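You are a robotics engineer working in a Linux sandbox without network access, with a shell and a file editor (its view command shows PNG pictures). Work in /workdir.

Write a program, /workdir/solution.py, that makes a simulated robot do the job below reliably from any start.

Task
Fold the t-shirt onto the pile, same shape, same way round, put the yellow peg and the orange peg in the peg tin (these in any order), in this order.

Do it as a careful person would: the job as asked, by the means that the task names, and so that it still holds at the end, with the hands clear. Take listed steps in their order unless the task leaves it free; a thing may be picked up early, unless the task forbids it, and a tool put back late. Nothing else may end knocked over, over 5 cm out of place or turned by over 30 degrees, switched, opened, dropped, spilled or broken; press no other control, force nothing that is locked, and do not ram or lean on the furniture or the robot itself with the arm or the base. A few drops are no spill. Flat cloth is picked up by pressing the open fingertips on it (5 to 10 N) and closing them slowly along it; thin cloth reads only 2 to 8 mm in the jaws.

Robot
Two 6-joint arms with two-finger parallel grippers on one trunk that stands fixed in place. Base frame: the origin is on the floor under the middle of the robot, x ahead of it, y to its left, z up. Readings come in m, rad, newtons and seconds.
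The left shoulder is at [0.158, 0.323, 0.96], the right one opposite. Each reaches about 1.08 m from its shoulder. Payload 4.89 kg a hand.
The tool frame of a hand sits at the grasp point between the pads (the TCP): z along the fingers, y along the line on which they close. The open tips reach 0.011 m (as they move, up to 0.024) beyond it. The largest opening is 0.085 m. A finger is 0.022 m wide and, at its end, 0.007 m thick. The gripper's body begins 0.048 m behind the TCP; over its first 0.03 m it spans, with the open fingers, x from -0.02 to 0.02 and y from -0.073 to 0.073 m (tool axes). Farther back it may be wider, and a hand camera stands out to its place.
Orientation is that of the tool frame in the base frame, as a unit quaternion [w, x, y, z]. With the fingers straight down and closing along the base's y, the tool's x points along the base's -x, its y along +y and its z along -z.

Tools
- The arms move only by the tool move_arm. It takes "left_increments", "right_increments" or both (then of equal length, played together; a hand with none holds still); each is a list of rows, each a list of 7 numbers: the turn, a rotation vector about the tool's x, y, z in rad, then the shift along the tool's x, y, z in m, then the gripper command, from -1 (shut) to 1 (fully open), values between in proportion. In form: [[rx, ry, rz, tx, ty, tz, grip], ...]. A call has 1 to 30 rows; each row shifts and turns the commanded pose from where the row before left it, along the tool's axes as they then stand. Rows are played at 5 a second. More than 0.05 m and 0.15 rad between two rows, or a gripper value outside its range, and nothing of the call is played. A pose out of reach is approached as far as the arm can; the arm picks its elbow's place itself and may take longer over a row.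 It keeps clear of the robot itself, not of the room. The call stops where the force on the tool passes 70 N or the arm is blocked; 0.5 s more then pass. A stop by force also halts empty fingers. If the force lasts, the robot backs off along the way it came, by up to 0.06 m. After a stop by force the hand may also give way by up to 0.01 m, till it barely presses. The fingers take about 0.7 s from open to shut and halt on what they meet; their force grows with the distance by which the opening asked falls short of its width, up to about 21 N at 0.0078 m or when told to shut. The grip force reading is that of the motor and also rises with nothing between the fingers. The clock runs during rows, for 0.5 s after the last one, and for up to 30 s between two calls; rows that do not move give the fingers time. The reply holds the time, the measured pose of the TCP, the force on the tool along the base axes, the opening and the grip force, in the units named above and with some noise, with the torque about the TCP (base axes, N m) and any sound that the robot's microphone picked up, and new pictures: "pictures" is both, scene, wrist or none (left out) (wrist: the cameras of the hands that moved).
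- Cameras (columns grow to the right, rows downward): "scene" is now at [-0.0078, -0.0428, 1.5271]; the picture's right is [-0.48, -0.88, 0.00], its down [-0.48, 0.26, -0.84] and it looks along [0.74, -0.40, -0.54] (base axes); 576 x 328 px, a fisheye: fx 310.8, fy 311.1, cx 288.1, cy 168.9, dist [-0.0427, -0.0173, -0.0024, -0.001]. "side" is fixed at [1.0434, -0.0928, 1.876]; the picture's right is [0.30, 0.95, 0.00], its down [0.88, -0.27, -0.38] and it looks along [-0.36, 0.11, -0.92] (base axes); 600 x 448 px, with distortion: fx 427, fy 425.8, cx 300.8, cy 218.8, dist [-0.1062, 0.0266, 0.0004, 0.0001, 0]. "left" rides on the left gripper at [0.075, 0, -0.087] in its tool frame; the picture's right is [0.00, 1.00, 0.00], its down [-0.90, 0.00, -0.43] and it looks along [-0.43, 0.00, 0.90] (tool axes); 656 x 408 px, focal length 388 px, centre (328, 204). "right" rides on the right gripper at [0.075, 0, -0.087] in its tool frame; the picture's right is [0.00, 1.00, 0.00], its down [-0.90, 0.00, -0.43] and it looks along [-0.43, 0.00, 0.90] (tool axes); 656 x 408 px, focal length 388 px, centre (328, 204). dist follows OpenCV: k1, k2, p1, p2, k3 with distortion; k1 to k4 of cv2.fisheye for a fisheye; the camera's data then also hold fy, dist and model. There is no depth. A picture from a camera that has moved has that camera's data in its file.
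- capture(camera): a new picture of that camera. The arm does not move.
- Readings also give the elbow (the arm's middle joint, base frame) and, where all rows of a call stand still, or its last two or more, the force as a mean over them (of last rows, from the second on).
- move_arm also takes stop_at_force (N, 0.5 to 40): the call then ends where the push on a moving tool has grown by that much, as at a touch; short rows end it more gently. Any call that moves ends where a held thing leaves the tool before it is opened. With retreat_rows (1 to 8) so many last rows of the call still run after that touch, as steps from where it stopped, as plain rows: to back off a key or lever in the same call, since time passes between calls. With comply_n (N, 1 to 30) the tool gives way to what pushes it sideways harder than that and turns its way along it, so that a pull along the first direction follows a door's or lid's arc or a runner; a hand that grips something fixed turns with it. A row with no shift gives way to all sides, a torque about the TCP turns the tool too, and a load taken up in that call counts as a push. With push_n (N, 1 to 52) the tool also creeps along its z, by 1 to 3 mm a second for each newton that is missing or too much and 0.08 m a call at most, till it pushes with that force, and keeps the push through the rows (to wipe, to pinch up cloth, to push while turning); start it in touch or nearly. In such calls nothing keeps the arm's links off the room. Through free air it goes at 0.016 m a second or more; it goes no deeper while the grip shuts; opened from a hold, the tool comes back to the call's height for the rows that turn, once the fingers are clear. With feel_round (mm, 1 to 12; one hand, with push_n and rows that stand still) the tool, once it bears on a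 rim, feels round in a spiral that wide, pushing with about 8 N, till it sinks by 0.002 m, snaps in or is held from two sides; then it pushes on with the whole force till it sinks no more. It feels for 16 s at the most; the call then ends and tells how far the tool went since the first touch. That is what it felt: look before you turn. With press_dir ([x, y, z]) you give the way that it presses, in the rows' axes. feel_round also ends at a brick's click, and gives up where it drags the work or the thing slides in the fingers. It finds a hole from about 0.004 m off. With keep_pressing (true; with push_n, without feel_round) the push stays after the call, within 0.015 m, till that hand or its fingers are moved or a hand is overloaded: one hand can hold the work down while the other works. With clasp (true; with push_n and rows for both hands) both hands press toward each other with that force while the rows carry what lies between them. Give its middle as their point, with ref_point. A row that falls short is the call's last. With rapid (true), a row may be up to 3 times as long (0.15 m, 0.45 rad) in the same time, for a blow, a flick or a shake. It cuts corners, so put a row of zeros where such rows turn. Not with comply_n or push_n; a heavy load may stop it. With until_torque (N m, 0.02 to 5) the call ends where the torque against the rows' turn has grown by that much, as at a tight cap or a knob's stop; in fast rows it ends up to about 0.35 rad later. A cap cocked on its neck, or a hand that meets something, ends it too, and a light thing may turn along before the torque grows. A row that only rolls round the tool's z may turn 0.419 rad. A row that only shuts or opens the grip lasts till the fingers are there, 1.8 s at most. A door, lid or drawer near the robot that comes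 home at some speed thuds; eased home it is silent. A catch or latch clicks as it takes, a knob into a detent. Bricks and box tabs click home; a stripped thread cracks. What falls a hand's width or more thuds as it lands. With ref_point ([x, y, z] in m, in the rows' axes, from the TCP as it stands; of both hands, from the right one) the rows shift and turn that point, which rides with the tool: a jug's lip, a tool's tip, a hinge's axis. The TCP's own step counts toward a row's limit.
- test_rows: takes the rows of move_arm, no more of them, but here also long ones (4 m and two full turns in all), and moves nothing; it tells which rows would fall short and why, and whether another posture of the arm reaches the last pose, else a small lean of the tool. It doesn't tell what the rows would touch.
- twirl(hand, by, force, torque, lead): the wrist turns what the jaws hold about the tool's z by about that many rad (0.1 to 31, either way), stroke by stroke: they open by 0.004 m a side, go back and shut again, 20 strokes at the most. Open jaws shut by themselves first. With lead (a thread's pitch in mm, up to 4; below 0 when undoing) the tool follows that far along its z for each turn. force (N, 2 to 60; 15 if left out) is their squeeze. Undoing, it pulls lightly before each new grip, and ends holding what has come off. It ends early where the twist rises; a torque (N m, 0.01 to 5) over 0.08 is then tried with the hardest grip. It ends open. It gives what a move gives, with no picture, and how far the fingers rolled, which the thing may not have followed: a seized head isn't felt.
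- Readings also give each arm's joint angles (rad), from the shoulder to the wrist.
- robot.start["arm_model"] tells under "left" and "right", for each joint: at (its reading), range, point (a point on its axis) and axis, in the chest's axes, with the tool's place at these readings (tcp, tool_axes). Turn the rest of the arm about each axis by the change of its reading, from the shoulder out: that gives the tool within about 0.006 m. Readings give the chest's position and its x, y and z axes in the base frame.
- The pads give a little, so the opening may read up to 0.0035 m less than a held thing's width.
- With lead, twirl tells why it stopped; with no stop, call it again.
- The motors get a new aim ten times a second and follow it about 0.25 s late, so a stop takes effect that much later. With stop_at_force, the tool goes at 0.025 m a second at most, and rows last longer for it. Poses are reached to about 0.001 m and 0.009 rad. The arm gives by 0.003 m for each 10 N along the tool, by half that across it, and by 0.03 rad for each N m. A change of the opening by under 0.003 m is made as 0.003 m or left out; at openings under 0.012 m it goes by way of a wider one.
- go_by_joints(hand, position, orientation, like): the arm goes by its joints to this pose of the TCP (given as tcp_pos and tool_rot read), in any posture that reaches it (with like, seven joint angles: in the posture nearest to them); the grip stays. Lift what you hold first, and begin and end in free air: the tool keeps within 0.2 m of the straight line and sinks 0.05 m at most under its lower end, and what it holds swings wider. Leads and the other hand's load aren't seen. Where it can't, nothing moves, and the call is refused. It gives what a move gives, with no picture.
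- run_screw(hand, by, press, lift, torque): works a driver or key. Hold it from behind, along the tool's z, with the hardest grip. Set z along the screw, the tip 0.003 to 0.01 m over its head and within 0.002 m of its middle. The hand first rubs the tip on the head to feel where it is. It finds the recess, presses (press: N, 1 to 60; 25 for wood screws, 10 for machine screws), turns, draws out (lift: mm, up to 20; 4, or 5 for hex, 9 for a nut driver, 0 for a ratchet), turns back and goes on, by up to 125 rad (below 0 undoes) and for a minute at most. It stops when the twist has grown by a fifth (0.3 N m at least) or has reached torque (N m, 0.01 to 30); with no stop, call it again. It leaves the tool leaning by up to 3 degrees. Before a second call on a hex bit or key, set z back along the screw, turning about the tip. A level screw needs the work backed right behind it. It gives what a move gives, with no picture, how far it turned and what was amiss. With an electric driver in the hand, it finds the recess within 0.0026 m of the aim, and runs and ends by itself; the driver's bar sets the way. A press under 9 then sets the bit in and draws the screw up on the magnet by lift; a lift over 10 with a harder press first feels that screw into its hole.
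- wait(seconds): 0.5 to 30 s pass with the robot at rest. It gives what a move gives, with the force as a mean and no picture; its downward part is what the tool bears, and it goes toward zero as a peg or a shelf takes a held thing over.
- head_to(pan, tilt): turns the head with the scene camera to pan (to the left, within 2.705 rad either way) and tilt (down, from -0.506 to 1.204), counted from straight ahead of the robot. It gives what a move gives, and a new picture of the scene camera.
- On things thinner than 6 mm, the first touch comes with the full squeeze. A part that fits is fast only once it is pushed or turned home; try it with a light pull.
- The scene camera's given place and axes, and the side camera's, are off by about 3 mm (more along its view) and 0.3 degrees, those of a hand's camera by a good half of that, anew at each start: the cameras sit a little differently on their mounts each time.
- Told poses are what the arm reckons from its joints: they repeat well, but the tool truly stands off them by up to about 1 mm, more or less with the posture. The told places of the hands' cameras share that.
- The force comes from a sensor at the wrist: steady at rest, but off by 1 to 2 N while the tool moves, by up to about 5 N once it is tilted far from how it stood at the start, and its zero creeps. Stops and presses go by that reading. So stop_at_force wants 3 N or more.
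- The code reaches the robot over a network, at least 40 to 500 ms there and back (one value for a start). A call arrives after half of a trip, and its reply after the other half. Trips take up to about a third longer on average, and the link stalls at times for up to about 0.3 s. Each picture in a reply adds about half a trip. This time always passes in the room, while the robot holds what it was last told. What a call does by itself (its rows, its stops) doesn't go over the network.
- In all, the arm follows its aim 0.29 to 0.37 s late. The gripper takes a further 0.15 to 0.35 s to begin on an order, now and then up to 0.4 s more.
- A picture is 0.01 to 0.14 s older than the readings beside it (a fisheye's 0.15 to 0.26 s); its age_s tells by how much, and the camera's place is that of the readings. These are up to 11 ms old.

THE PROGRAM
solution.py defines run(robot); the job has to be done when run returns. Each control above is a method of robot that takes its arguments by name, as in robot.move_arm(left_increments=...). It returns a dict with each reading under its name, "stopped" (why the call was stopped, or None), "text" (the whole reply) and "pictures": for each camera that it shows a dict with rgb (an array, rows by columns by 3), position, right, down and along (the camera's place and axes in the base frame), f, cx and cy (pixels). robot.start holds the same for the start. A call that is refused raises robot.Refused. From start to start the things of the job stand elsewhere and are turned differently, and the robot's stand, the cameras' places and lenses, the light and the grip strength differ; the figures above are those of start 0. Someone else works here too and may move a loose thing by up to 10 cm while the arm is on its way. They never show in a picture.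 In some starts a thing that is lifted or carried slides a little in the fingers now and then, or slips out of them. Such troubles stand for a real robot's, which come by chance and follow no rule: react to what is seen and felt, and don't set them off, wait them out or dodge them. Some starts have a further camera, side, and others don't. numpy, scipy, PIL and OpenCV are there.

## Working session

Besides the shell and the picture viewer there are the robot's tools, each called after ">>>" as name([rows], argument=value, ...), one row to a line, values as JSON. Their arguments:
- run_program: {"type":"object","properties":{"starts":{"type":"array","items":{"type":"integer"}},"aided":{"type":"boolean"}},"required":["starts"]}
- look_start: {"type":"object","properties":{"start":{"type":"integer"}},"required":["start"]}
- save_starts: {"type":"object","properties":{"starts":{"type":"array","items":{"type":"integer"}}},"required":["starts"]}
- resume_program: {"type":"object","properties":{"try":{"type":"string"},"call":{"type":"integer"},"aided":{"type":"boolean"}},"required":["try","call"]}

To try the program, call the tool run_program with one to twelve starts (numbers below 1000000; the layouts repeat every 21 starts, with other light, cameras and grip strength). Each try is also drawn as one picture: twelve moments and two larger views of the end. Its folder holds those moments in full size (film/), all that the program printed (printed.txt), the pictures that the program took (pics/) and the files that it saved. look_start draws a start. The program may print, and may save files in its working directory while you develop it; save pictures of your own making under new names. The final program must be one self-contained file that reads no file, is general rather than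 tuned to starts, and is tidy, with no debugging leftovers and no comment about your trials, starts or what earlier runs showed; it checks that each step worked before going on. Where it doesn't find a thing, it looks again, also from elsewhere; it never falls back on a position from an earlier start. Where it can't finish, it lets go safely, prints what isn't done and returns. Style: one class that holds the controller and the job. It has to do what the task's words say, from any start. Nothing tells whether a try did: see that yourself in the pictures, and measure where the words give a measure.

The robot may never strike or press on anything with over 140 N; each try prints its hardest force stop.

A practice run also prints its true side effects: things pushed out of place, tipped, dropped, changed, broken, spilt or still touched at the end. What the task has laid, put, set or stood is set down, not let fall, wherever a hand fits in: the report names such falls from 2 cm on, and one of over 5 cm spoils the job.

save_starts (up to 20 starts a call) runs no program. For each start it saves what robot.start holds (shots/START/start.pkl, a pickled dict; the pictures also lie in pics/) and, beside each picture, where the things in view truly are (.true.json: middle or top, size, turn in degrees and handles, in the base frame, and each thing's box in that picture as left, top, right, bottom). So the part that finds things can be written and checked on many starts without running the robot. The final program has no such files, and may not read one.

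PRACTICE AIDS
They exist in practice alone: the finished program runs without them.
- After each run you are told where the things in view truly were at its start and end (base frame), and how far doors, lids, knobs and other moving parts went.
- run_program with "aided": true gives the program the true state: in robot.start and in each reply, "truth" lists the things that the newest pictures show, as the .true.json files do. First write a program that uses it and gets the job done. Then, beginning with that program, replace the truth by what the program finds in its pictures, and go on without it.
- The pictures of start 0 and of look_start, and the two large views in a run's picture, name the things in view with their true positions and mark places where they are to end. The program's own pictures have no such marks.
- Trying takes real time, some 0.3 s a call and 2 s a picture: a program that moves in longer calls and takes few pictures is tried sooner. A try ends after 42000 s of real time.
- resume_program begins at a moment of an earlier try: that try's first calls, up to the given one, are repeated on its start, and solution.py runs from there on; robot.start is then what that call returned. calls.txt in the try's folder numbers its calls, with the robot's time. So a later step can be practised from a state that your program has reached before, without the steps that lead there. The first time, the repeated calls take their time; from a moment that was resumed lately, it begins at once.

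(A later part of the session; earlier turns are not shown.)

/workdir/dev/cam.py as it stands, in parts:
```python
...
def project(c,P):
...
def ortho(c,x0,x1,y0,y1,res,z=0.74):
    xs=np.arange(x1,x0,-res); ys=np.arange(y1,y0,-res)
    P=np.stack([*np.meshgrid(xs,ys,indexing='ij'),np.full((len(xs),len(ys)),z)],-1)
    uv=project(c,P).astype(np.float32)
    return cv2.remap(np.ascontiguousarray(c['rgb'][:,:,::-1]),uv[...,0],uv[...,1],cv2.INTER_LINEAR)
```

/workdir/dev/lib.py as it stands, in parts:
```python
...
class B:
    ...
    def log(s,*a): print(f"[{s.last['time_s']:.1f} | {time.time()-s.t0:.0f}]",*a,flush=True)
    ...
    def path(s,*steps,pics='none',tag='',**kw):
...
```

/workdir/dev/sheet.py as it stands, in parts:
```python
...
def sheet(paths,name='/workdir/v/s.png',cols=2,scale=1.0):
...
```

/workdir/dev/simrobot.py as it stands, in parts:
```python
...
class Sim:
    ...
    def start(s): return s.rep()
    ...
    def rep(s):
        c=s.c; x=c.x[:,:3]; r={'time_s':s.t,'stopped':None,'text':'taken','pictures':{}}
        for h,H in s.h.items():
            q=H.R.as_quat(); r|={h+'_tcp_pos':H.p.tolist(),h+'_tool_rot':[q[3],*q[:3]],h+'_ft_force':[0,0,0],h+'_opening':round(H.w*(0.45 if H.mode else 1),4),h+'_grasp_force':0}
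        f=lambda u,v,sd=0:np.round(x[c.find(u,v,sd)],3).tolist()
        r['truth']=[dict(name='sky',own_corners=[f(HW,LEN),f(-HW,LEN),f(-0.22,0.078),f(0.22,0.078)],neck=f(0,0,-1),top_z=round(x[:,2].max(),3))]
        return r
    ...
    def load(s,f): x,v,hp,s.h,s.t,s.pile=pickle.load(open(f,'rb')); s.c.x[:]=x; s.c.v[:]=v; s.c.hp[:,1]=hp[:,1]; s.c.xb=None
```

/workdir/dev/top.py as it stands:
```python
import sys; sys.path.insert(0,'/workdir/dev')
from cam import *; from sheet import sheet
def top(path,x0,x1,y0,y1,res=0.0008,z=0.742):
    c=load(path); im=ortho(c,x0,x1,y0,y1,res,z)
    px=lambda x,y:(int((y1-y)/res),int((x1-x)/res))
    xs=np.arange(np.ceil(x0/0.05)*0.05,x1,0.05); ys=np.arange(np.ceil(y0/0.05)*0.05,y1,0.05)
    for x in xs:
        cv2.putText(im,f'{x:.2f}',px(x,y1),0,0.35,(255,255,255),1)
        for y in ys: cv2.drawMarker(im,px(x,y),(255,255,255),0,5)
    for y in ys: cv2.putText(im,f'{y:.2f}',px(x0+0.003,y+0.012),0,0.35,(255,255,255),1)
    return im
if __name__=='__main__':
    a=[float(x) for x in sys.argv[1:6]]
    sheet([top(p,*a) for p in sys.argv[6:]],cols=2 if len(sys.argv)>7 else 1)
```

View /workdir/v/s.png

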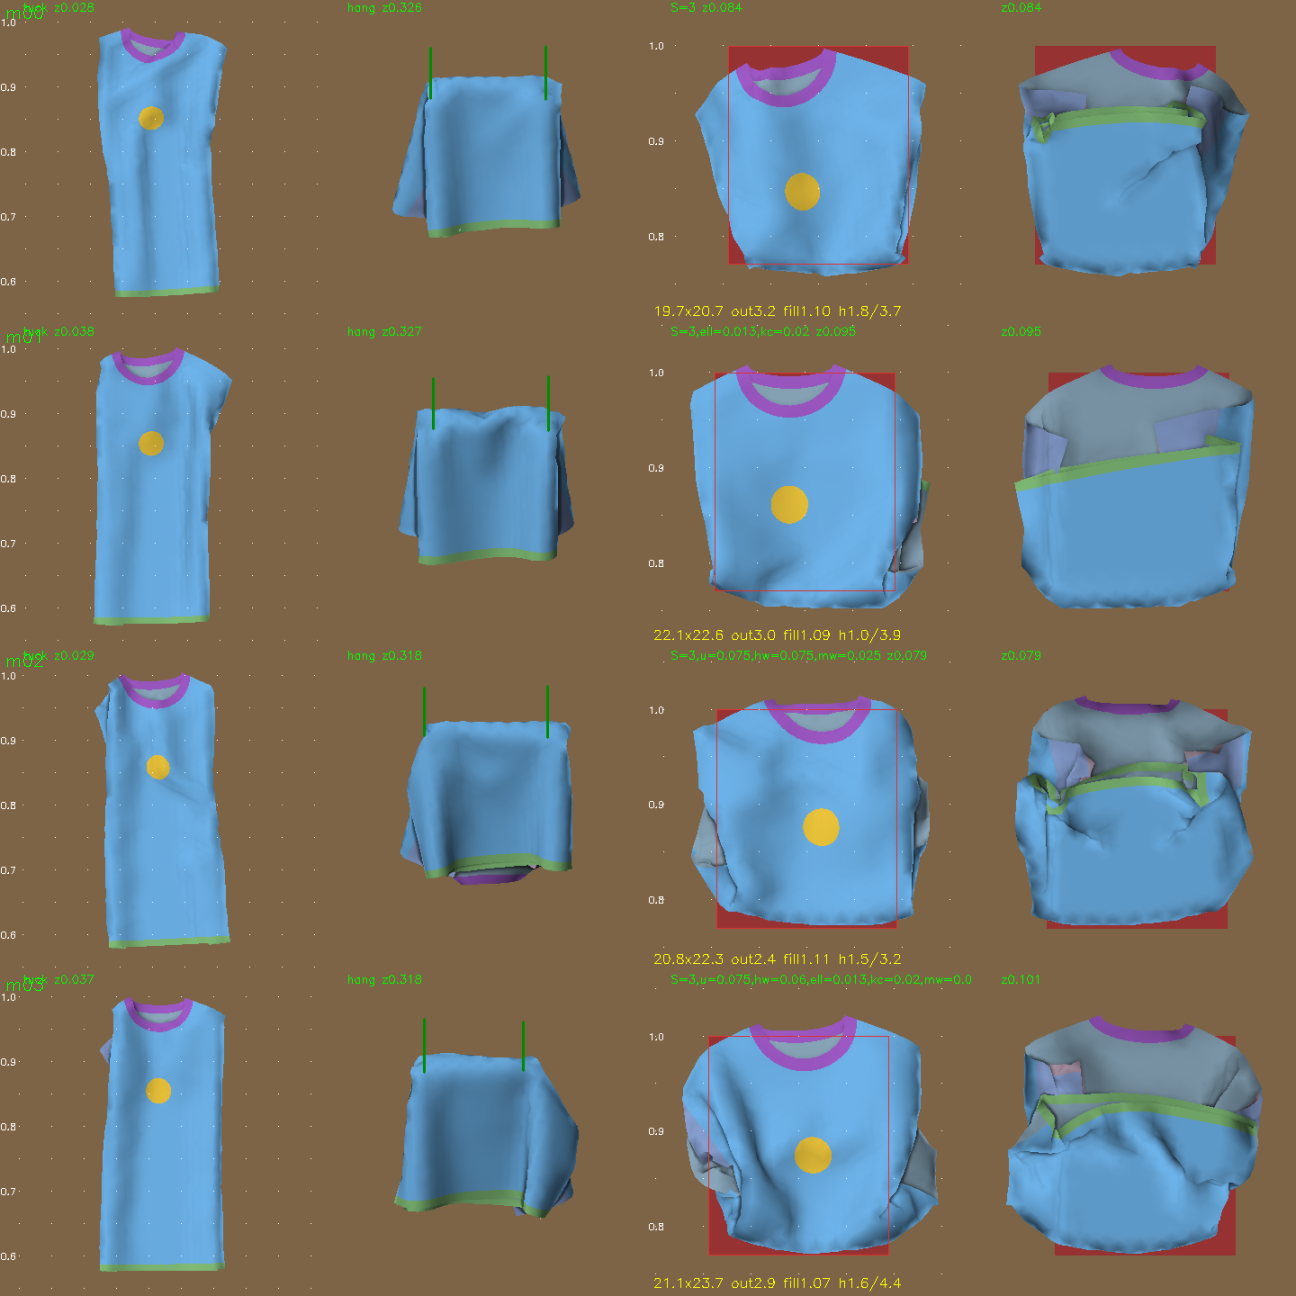

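```bash
cd /workdir; cat shots/0/pics/000_side.true.json | head -c 2500; echo; python - <<'E'
import json,glob,numpy as np
for s in range(21):
    T={}
    for f in glob.glob(f'shots/{s}/pics/*.true.json'):
        d=json.load(open(f)); d=d if isinstance(d,list) else d.get('things',d)
        for t in d: T[t['name']]=t
    o=f'{s:2d} '
    for n,t in sorted(T.items()):
        if n.startswith('goal'): continue
        p=t.get('centre',t.get('top')); o+=f"{n[:6]}({p[0]:.2f},{p[1]:5.2f},{t.get('yaw',0):4.0f}) "
    print(o)
E
cat runs/007_start14/printed.txt | cut -c1-200 | head -70; cat dev/e5.py
```

```text
{"time_s": 0.0, "things": [{"name": "sky blue t-shirt", "centre": [0.887, -0.328, 0.766], "corners": [[0.962, -0.439, 0.747], [0.946, -0.229, 0.748], [0.787, -0.267, 0.745], [0.808, -0.389, 0.771]], "top_z": 0.813, "own_corners": [[0.903, -0.338, 0.741], [0.883, -0.274, 0.741], [0.87, -0.234, 0.745], [0.934, -0.414, 0.741]], "lies_open": 0.24, "neck": [0.914, -0.216, 0.741], "box": [152, 312, 249, 402]}, {"name": "yellow peg", "centre": [1.012, 0.033, 0.748], "size": [0.074, 0.018, 0.016], "yaw": 162.0, "tilt": 0, "foot_top_z": [0.74, 0.756], "box": [341, 348, 349, 379]}, {"name": "peg tin", "top": [0.823, 0.038, 0.744], "size": [0.13, 0.08], "yaw": -107.0}, {"name": "orange peg", "centre": [0.934, 0.26, 0.748], "size": [0.074, 0.018, 0.016], "yaw": 30.0, "tilt": 0, "foot_top_z": [0.74, 0.756], "box": [402, 296, 428, 319]}]}
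 0 orange(0.93, 0.26,  30) peg ti(0.82, 0.04,-107) sky bl(0.89,-0.33,   0) yellow(1.01, 0.03, 162) 
 1 orange(1.03, 0.15, 164) peg ti(0.70, 0.09, -99) sky bl(0.78,-0.31,   0) yellow(0.68, 0.27, -65) 
 2 orange(0.90, 0.11, -37) peg ti(0.77, 0.09,  -2) sky bl(0.79,-0.31,   0) yellow(0.79, 0.28,-144) 
 3 orange(0.90, 0.27, -40) peg ti(0.79, 0.29,-105) sky bl(0.90,-0.10,   0) yellow(0.86, 0.45, 115) 
 4 orange(0.91, 0.32, 172) peg ti(0.80, 0.31, -81) sky bl(0.88,-0.15,   0) yellow(0.90, 0.12,-146) 
 5 orange(0.94, 0.32, -99) peg ti(0.90, 0.18, -54) sky bl(0.90,-0.15,   0) yellow(0.78, 0.45, -79) 
 6 orange(0.92, 0.22,-165) peg ti(0.92, 0.07,  58) sky bl(0.89,-0.23,   0) yellow(0.87, 0.32,-164) 
 7 orange(0.83, 0.27, 149) peg ti(0.83, 0.10, -81) sky bl(0.85,-0.24,   0) yellow(1.05, 0.15,   8) 
 8 folded(0.84,-0.56,-101) folded(0.84,-0.57,-104) orange(0.88, 0.20, -99) peg ti(0.73, 0.17, -71) sky bl(0.82,-0.23,   0) yellow(1.04, 0.20, -70) 
 9 folded(0.32,-0.80,-160) folded(0.32,-0.80,-162) orange(0.71,-0.41,  11) peg ti(0.71,-0.24,-132) sky bl(0.55,-0.52,   0) yellow(1.04,-0.30,-161) 
10 orange(0.89, 0.29, 161) peg ti(0.76, 0.38, -78) sky bl(0.79,-0.16,   0) yellow(0.85, 0.51,  48) 
11 orange(0.96, 0.13,  63) peg ti(0.79, 0.26,-104) sky bl(0.85,-0.15,   0) yellow(0.95, 0.33,  18) 
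12 orange(0.87, 0.24, -43) peg ti(0.69, 0.21, -71) sky bl(0.78,-0.14,   0) yellow(0.73, 0.37, -41) 
13 orange(0.88, 0.34, -80) peg ti(0.91, 0.18,-112) sky bl(0.95,-0.15,   0) yellow(0.93, 0.49,-154) 
14 orange(0.88, 0.33, 111) peg ti(0.82, 0.15,  33) sky bl(0.79,-0.14,   0) yellow(0.70, 0.41, 144) 
15 folded(0.88,-0.58,-102) orange(1.08, 0.22,-129) peg ti(0.79, 0.18, -73) sky bl(0.87,-0.33,   0) yellow(0.88,-0.02, 146) 
16 folded(0.83,-0.60, -70) folded(0.84,-0.61, -73) orange(0.94,-0.03,-109) peg ti(0.74, 0.15,-103) sky bl(0.84,-0.36,   0) yellow(0.90, 0.20,  66) 
17 orange(0.85, 0.22,  59) peg ti(0.80, 0.47, -65) sky bl(0.93,-0.13,   0) yellow(0.95, 0.27, -10) 
18 orange(0.96, 0.35,-103) peg ti(0.81, 0.14, -69) sky bl(0.79,-0.23,   0) yellow(0.70, 0.16, -75) 
19 orange(0.78, 0.07,  46) peg ti(0.68, 0.20, -81) sky bl(0.80,-0.30,   0) yellow(0.97, 0.30,-161) 
20 orange(0.90, 0.04,  66) peg ti(0.68, 0.17,-102) sky bl(0.78,-0.29,   0) yellow(0.96, 0.24, -17) 
[2.5 | 6] move_arm  (9 rows) l: p[0.613 0.305 1.027] F[-0.1 -0.2  0.2] o0.0852 g0.0 r: p[ 0.747 -0.45   1.001] F[-0.2  0.4  0.1] o0.0852 g0.0
     0.813 [[0.808, -0.155, 0.741], [0.796, -0.089, 0.741], [0.787, -0.048, 0.745], [0.83, -0.234, 0.741]] 0.24 [0.832, -0.035, 0.741]
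{'name': 'folded red t-shirt', 'centre': [0.802, -0.423, 0.771], 'size': [0.189, 0.229, 0.021], 'yaw': -65.0, 'tilt': 0, 'foot_top_z': [0.761, 0.782]}
{'name': 'folded white t-shirt', 'centre': [0.805, -0.433, 0.75], 'size': [0.189, 0.229, 0.021], 'yaw': -68.0, 'tilt': 0, 'foot_top_z': [0.738, 0.762]}
[4.5 | 10] move_arm  (6 rows) l: p[0.613 0.305 1.027] F[-0.2 -0.3  0.1] o0.0852 g0.0 r: p[ 0.802 -0.425  0.824] F[ 0.1 -0.5  0.1] o0.0 g21.9
     0.813 [[0.808, -0.155, 0.741], [0.796, -0.089, 0.741], [0.787, -0.048, 0.745], [0.83, -0.234, 0.741]] 0.24 [0.832, -0.035, 0.741]
   ! stopped in row 1 (right hand): the force on the tool changed by as much as was asked; the commanded pose now lies on the row's line, as far along as the tool got
[6.4 | 15] move_arm top (1 rows) l: p[0.613 0.305 1.027] F[-0.2 -0.4 -0.1] o0.0852 g0.2 r: p[ 0.803 -0.425  0.805] F[-0.2 -0.3  0. ] o0.0 g21.8
     0.813 [[0.808, -0.155, 0.741], [0.796, -0.089, 0.741], [0.787, -0.048, 0.745], [0.83, -0.234, 0.741]] 0.24 [0.832, -0.035, 0.741]
{'name': 'folded red t-shirt', 'centre': [0.802, -0.423, 0.771], 'size': [0.189, 0.229, 0.021], 'yaw': -65.0, 'tilt': 0, 'foot_top_z': [0.76, 0.781]}
{'name': 'folded white t-shirt', 'centre': [0.805, -0.433, 0.75], 'size': [0.189, 0.229, 0.021], 'yaw': -68.0, 'tilt': 0, 'foot_top_z': [0.738, 0.762]}
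[8.4 | 22] move_arm  (6 rows) l: p[0.613 0.305 1.027] F[-0.5  0.4 -0.1] o0.0852 g0.0 r: p[ 0.858 -0.553  0.795] F[ 0.3 -0.2  0.6] o0.0 g21.6
     0.813 [[0.808, -0.155, 0.741], [0.796, -0.089, 0.741], [0.787, -0.048, 0.745], [0.83, -0.234, 0.741]] 0.24 [0.832, -0.035, 0.741]
[11.5 | 32] move_arm side red (2 rows) l: p[0.613 0.305 1.027] F[ 0.2  0.2 -0.2] o0.0852 g0.1 r: p[ 0.834 -0.499  0.795] F[ 0.4 -1.   0.5] o0.0 g21.5
     0.813 [[0.808, -0.155, 0.741], [0.796, -0.089, 0.741], [0.787, -0.048, 0.745], [0.83, -0.234, 0.741]] 0.24 [0.832, -0.035, 0.741]
{'name': 'folded white t-shirt', 'centre': [0.804, -0.431, 0.75], 'size': [0.189, 0.229, 0.021], 'yaw': -68.0, 'tilt': 0, 'foot_top_z': [0.738, 0.762]}
{'name': 'folded red t-shirt', 'centre': [0.795, -0.405, 0.771], 'size': [0.189, 0.229, 0.021], 'yaw': -65.0, 'tilt': 0, 'foot_top_z': [0.761, 0.782]}
[12.9 | 36] move_arm  (3 rows) l: p[0.613 0.305 1.027] F[ 0.4  0.2 -0.3] o0.0852 g0.2 r: p[ 0.858 -0.553  0.772] F[0.1 0.2 0.5] o0.0 g22.7
     0.813 [[0.808, -0.155, 0.741], [0.796, -0.089, 0.741], [0.787, -0.048, 0.745], [0.83, -0.234, 0.741]] 0.24 [0.832, -0.035, 0.741]
[16.0 | 50] move_arm side white (2 rows) l: p[0.613 0.305 1.027] F[ 0.   0.1 -0.1] o0.0852 g0.0 r: p[ 0.834 -0.498  0.773] F[ 0.3 -1.3 -0.1] o0.0 g21.9
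     0.813 [[0.808, -0.155, 0.741], [0.796, -0.089, 0.741], [0.787, -0.048, 0.745], [0.83, -0.234, 0.741]] 0.24 [0.832, -0.035, 0.741]
{'name': 'folded white t-shirt', 'centre': [0.793, -0.409, 0.75], 'size': [0.189, 0.229, 0.021], 'yaw': -67.0, 'tilt': 0, 'foot_top_z': [0.738, 0.762]}
{'name': 'folded red t-shirt', 'centre': [0.784, -0.382, 0.771], 'size': [0.189, 0.229, 0.021], 'yaw': -65.0, 'tilt': 0, 'foot_top_z': [0.761, 0.782]}
[20.6 | 63] move_arm  (19 rows) l: p[0.614 0.304 1.027] F[ 0.1  0.1 -0.1] o0.0852 g0.0 r: p[ 0.61  -0.51   0.764] F[-3.9 -0.6 -2.2] o0.0852 g0.1
     0.813 [[0.808, -0.155, 0.741], [0.796, -0.089, 0.741], [0.787, -0.048, 0.745], [0.83, -0.234, 0.741]] 0.24 [0.832, -0.035, 0.741]
{'name': 'folded white t-shirt', 'centre': [0.793, -0.409, 0.75], 'size': [0.189, 0.229, 0.021], 'yaw': -67.0, 'tilt': 0, 'foot_top_z': [0.738, 0.762]}
{'name': 'folded red t-shirt', 'centre': [0.784, -0.382, 0.771], 'size': [0.189, 0.229, 0.021], 'yaw': -65.0, 'tilt': 0, 'foot_top_z': [0.761, 0.782]}
[23.2 | 70] move_arm  (9 rows) l: p[0.613 0.305 1.027] F[ 0.2  0.1 -0.2] o0.0852 g0.1 r: p[ 0.747 -0.45   1.001] F[-0.1 -0.7  0.5] o0.0852 g0.0
     0.813 [[0.808, -0.155, 0.741], [0.796, -0.089, 0.741], [0.787, -0.048, 0.745], [0.83, -0.234, 0.741]] 0.24 [0.832, -0.035, 0.741]
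{'name': 'folded red t-shirt', 'centre': [0.784, -0.382, 0.771], 'size': [0.189, 0.229, 0.021], 'yaw': -65.0, 'tilt': 0, 'foot_top_z': [0.761, 0.782]}
{'name': 'folded white t-shirt', 'centre': [0.793, -0.409, 0.75], 'size': [0.189, 0.229, 0.021], 'yaw': -67.0, 'tilt': 0, 'foot_top_z': [0.738, 0.762]}
def run(robot):
    b=B(robot); c=np.array([0.802,-0.425]); a=D(24); f=U(a); l=U(a+np.pi/2)
    def show():
        for t in b.last.get('truth') or []:
            if 'folded' in t['name']: print(t)
    R=lambda xy,z,yaw=a,t=0,w=0.0,head=None,**k:{'right':reachable('right',P(xy,z,yaw,D(t),head,w))}|k
    b.path(R(c-0.06*f,0.25,w=0.085),pics='wrist'); show()
    b.path(R(c,0.06),{'n':2})
    b.path(R(c,0.03),stop_at_force=5,tag='top',pics='wrist'); show()
    b.path(R(c,0.08),R(c-0.14*l,0.08),R(c-0.14*l,0.03))
    b.path(R(c-0.08*l,0.03),stop_at_force=8,tag='side red',pics='wrist'); show()
    b.path(R(c-0.14*l,0.03),R(c-0.14*l,0.008))
    b.path(R(c-0.08*l,0.008),stop_at_force=8,tag='side white',pics='wrist'); show()
    b.path(R(c-0.14*l,0.008),R(c-0.14*l,0.1),R(c-0.2*f,0.1),R(c-0.2*f,0.02,a,70,0.085),pics='wrist'); show()
    b.path(R(c-0.06*f,0.25,w=0.085),pics='wrist'); show()
```

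```bash
cd /workdir; python - <<'E'
import sys; sys.path.insert(0,'dev')
from top import top; from sheet import sheet
import cv2
from cam import *
ims=[]
for s in range(21):
    c=load(f'shots/{s}/pics/000_scene.png'); im=ortho(c,0.1,1.5,-1.1,0.8,0.0055,0.75); cv2.putText(im,str(s),(3,15),0,0.6,(0,255,0),2)
    px=lambda x,y:(int((0.8-y)/0.0055),int((1.5-x)/0.0055))
    for g in(1,-1): cv2.circle(im,px(0.06,g*0.42),int(0.926/0.0055),(0,255,255),1)
    ims.append(im)
sheet(ims,cols=5)
E
```

```text
(no output)
```

View /workdir/v/s.png

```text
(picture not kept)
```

```bash
cd /workdir; python - <<'E'
import sys,json,glob,pickle; sys.path.insert(0,'dev')
from cam import *
d=pickle.load(open('shots/0/start.pkl','rb')); print(d.keys()); print({k:(v if k!='rgb' else v.shape) for k,v in d['pictures']['scene'].items()}); print(d['pictures']['left'].keys())
from collections import defaultdict
S=defaultdict(list); TB=[]
for s in range(40):
  for cam in('scene','left','right'):
    f=f'shots/{s}/pics/000_{cam}'; c=load(f+'.png'); T=json.load(open(f+'.true.json'))['things']
    im=np.log(cv2.GaussianBlur(c['rgb'].astype(np.float32),(0,0),0.6)+4); ch=np.dstack([im[...,0]-im[...,1],im[...,2]-im[...,1],im[...,1]])
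    h=cv2.cvtColor(c['rgb'],cv2.COLOR_RGB2HSV); w=(h[...,0]>12)&(h[...,0]<23)&(h[...,1]>90)&(h[...,2]>60)
    if w.sum()<3000: continue
    ref=np.median(ch[w],0); TB.append(ref)
    for t in T:
        p=t.get('centre',t.get('top')); uv=project(c,np.array(p)+[0,0,0.006]); u,v=int(round(uv[0])),int(round(uv[1]))
        if 0<=u<ch.shape[1] and 0<=v<ch.shape[0]: S[t['name'],cam=='scene'].append(ch[v,u]-ref)
    S['table spread',cam=='scene']+=list((ch[w]-ref)[::500])
np.set_printoptions(precision=2,suppress=True,linewidth=200)
print('table',np.percentile(TB,[0,50,100],axis=0).T.ravel())
for k,v in sorted(S.items()): print(k,len(v),*np.percentile(v,[3,15,50,85,97],axis=0).T)
c=load('runs/006_start24/pics/005_scene.png')
ys=np.arange(0.25,-0.35,-0.001); zs=np.arange(1.3,0.75,-0.001); Z,Y=np.meshgrid(zs,ys,indexing='ij')
uv=project(c,np.stack([np.full_like(Z,0.805),Y,Z],-1)).astype(np.float32); a=cv2.remap(c['rgb'][:,:,::-1].copy(),uv[...,0],uv[...,1],cv2.INTER_CUBIC)
for z in np.arange(0.8,1.3,0.05): cv2.putText(a,f'{z:.2f} -',(0,int((1.3-z)*1000)+4),0,0.4,(255,255,255))
from top import top; from sheet import sheet
sheet([a,top('runs/007_start14/pics/001_right.png',0.55,1.0,-0.6,0.02,0.0008,0.76),top('shots/4/pics/000_right.png',0.7,1.1,-0.35,0.05,0.0007,0.75)],cols=3)
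E
```

```text
dict_keys(['stopped', 'text', 'time_s', 'left_tcp_pos', 'left_tool_rot', 'left_ft_force', 'left_wrist_torque', 'left_opening', 'left_grasp_force', 'left_joint angles', 'left_elbow', 'right_tcp_pos', 'right_tool_rot', 'right_ft_force', 'right_wrist_torque', 'right_opening', 'right_grasp_force', 'right_joint angles', 'right_elbow', 'chest position', 'chest axes', 'head pan, tilt', 'pictures', 'arm_model'])
{'position': array([-0.0078, -0.0428,  1.5271]), 'right': array([-0.4804, -0.8771,  0.    ]), 'down': array([-0.4761,  0.2608, -0.8398]), 'along': array([ 0.7366, -0.4034, -0.5429]), 'f': 310.8, 'cx': 288.1, 'cy': 168.9, 'fy': 311.1, 'dist': array([-0.0427, -0.0173, -0.0024, -0.001 ]), 'model': 'fisheye', 'age_s': 0.187, 'rgb': (328, 576, 3)}
dict_keys(['position', 'right', 'down', 'along', 'f', 'cx', 'cy', 'age_s', 'rgb'])
table [ 0.14  0.22  0.31 -0.48 -0.38 -0.29  4.37  4.69  5.01]
('folded red t-shirt', False) 7 [-0.28 -0.15  0.45  0.47  0.48] [0.13 0.23 0.28 0.28 0.3 ] [-1.57 -1.21 -0.54 -0.49 -0.48]
('folded red t-shirt', True) 9 [-0.23 -0.08  0.39  0.4   0.4 ] [0.29 0.29 0.31 0.38 0.43] [-0.63 -0.43 -0.37 -0.31  0.26]
('folded white t-shirt', False) 5 [-0.08  0.21  0.45  0.47  0.48] [0.27 0.28 0.28 0.3  0.3 ] [-1.11 -0.84 -0.55 -0.48 -0.47]
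('folded white t-shirt', True) 7 [-0.22 -0.13  0.37  0.39  0.39] [0.3  0.3  0.31 0.42 0.42] [-1.35 -0.56 -0.33 -0.23  0.31]
('orange peg', False) 54 [-0.22 -0.13  0.21  0.29  0.44] [-0.52 -0.19 -0.07  0.29  0.39] [-1.45 -0.58 -0.24 -0.09 -0.04]
('orange peg', True) 40 [0.24 0.27 0.33 0.4  0.47] [-0.78 -0.5  -0.33 -0.21 -0.14] [-0.7  -0.55 -0.38 -0.19 -0.15]
('peg tin', False) 103 [-0.68 -0.66 -0.61 -0.49 -0.12] [-0.07 -0.04 -0.    0.1   0.37] [-1.34 -0.32 -0.18 -0.1   0.03]
('peg tin', True) 69 [-0.71 -0.7  -0.66 -0.62 -0.57] [-0.07 -0.05 -0.03 -0.01  0.01] [-0.33 -0.31 -0.19 -0.14 -0.09]
('sky blue t-shirt', False) 43 [-0.57 -0.55 -0.53 -0.52 -0.51] [0.53 0.55 0.56 0.59 0.6 ] [-0.37 -0.02  0.12  0.2   0.26]
('sky blue t-shirt', True) 40 [-0.59 -0.57 -0.56 -0.54 -0.51] [0.55 0.57 0.59 0.61 0.63] [-0.5  -0.19 -0.04  0.12  0.2 ]
('table spread', False) 16435 [-0.03 -0.02 -0.    0.02  0.05] [-0.07 -0.03  0.    0.02  0.07] [-0.55 -0.17 -0.    0.1   0.17]
('table spread', True) 2288 [-0.08 -0.02  0.    0.02  0.08] [-0.08 -0.03 -0.    0.03  0.17] [-0.54 -0.19 -0.    0.1   0.18]
('yellow peg', False) 39 [-0.18 -0.12 -0.04 -0.01  0.09] [-0.82 -0.53 -0.27  0.27  0.36] [-1.51 -0.73 -0.03  0.18  0.28]
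('yellow peg', True) 40 [-0.03 -0.02 -0.    0.02  0.04] [-0.84 -0.62 -0.48 -0.36 -0.24] [-0.16 -0.09  0.03  0.14  0.24]
```

View /workdir/v/s.png

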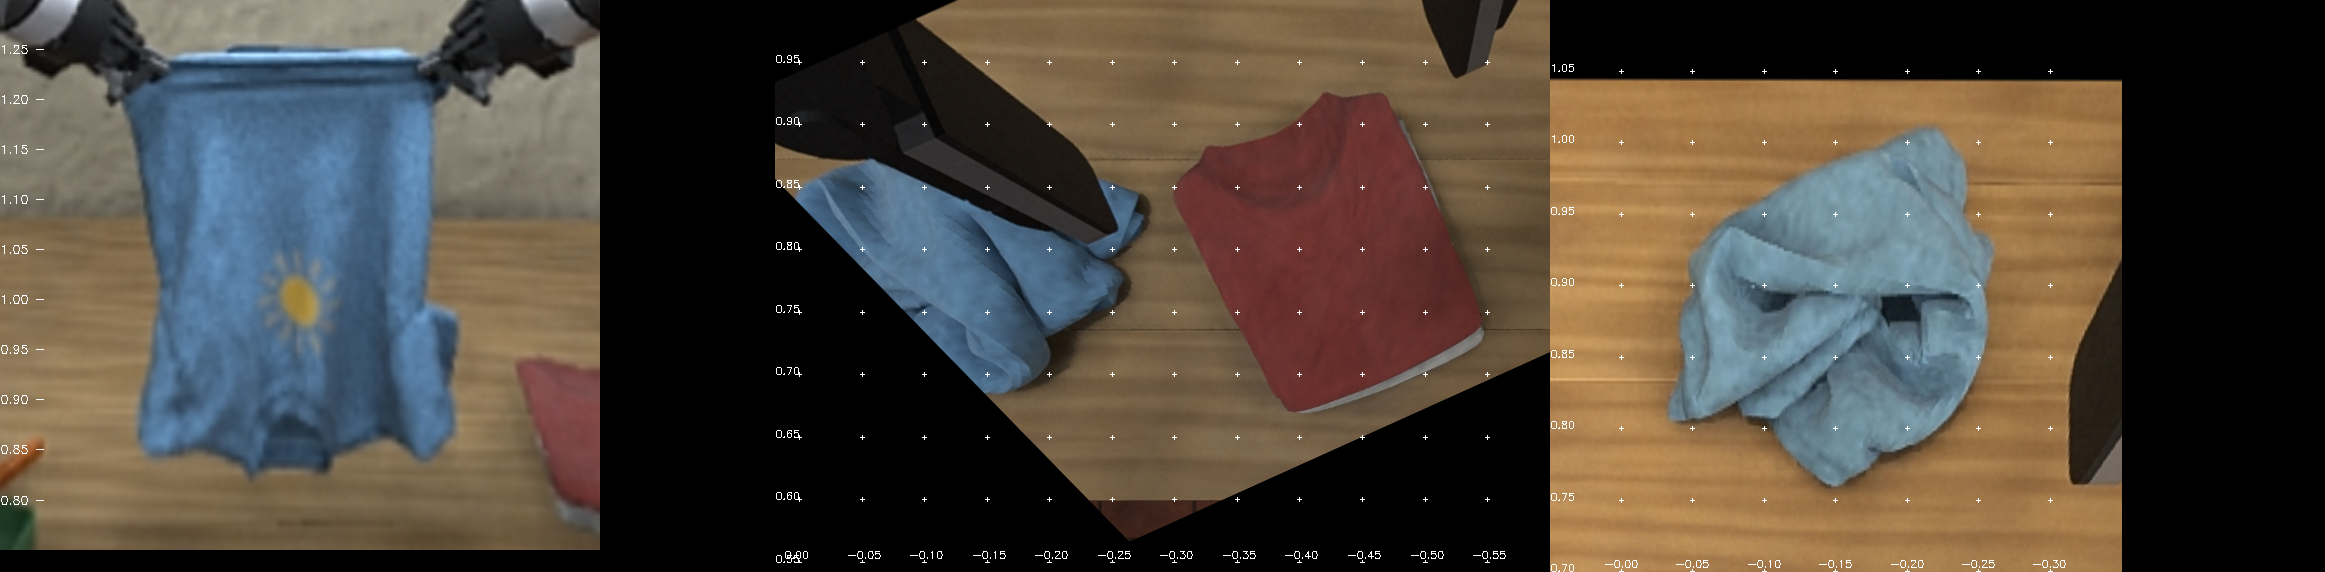

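```bash
cd /workdir; python - <<'E'
import sys,json,glob,pickle; sys.path.insert(0,'dev')
from cam import *; from sheet import sheet
ims=[]
for s in range(40):
    best=None
    for cam in('scene','left','right','side'):
        f=f'shots/{s}/pics/000_{cam}'
        try: c=load(f+'.png')
        except: continue
        for t in json.load(open(f+'.true.json'))['things']:
            if 'sky' in t['name']:
                T=t; p=t['centre']; im=ortho(c,p[0]-.16,p[0]+.16,p[1]-.16,p[1]+.16,0.0016,0.76); h=cv2.cvtColor(im,cv2.COLOR_BGR2HSV); n=((h[...,0]>90)&(h[...,0]<115)&(h[...,1]>50)).sum()*(0.7 if cam=='scene' else 1)
                if best is None or n>best[0]: best=(n,im)
    n=np.array(T['neck'][:2])-T['centre'][:2]
    if s<21: print(s,T['top_z'],T['lies_open'],round(np.hypot(*n),3),round(np.degrees(np.arctan2(n[1],n[0]))))
    im=best[1][:200,:200].copy(); cv2.putText(im,str(s),(3,15),0,0.6,(0,255,0),2); ims.append(im)
sheet(ims,cols=8)
E
```

```text
0 0.813 0.24 0.115 76
1 0.813 0.24 0.115 94
2 0.813 0.24 0.115 114
3 0.813 0.24 0.116 95
4 0.813 0.24 0.115 102
5 0.813 0.24 0.116 99
6 0.813 0.24 0.115 78
7 0.813 0.24 0.115 66
8 0.813 0.24 0.115 71
9 0.813 0.24 0.115 58
10 0.813 0.24 0.116 95
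11 0.813 0.24 0.115 79
12 0.813 0.24 0.115 90
13 0.813 0.24 0.115 89
14 0.813 0.24 0.115 70
15 0.813 0.24 0.115 88
16 0.813 0.24 0.115 92
17 0.813 0.24 0.115 108
18 0.813 0.24 0.115 94
19 0.813 0.24 0.115 88
20 0.813 0.24 0.115 70
```

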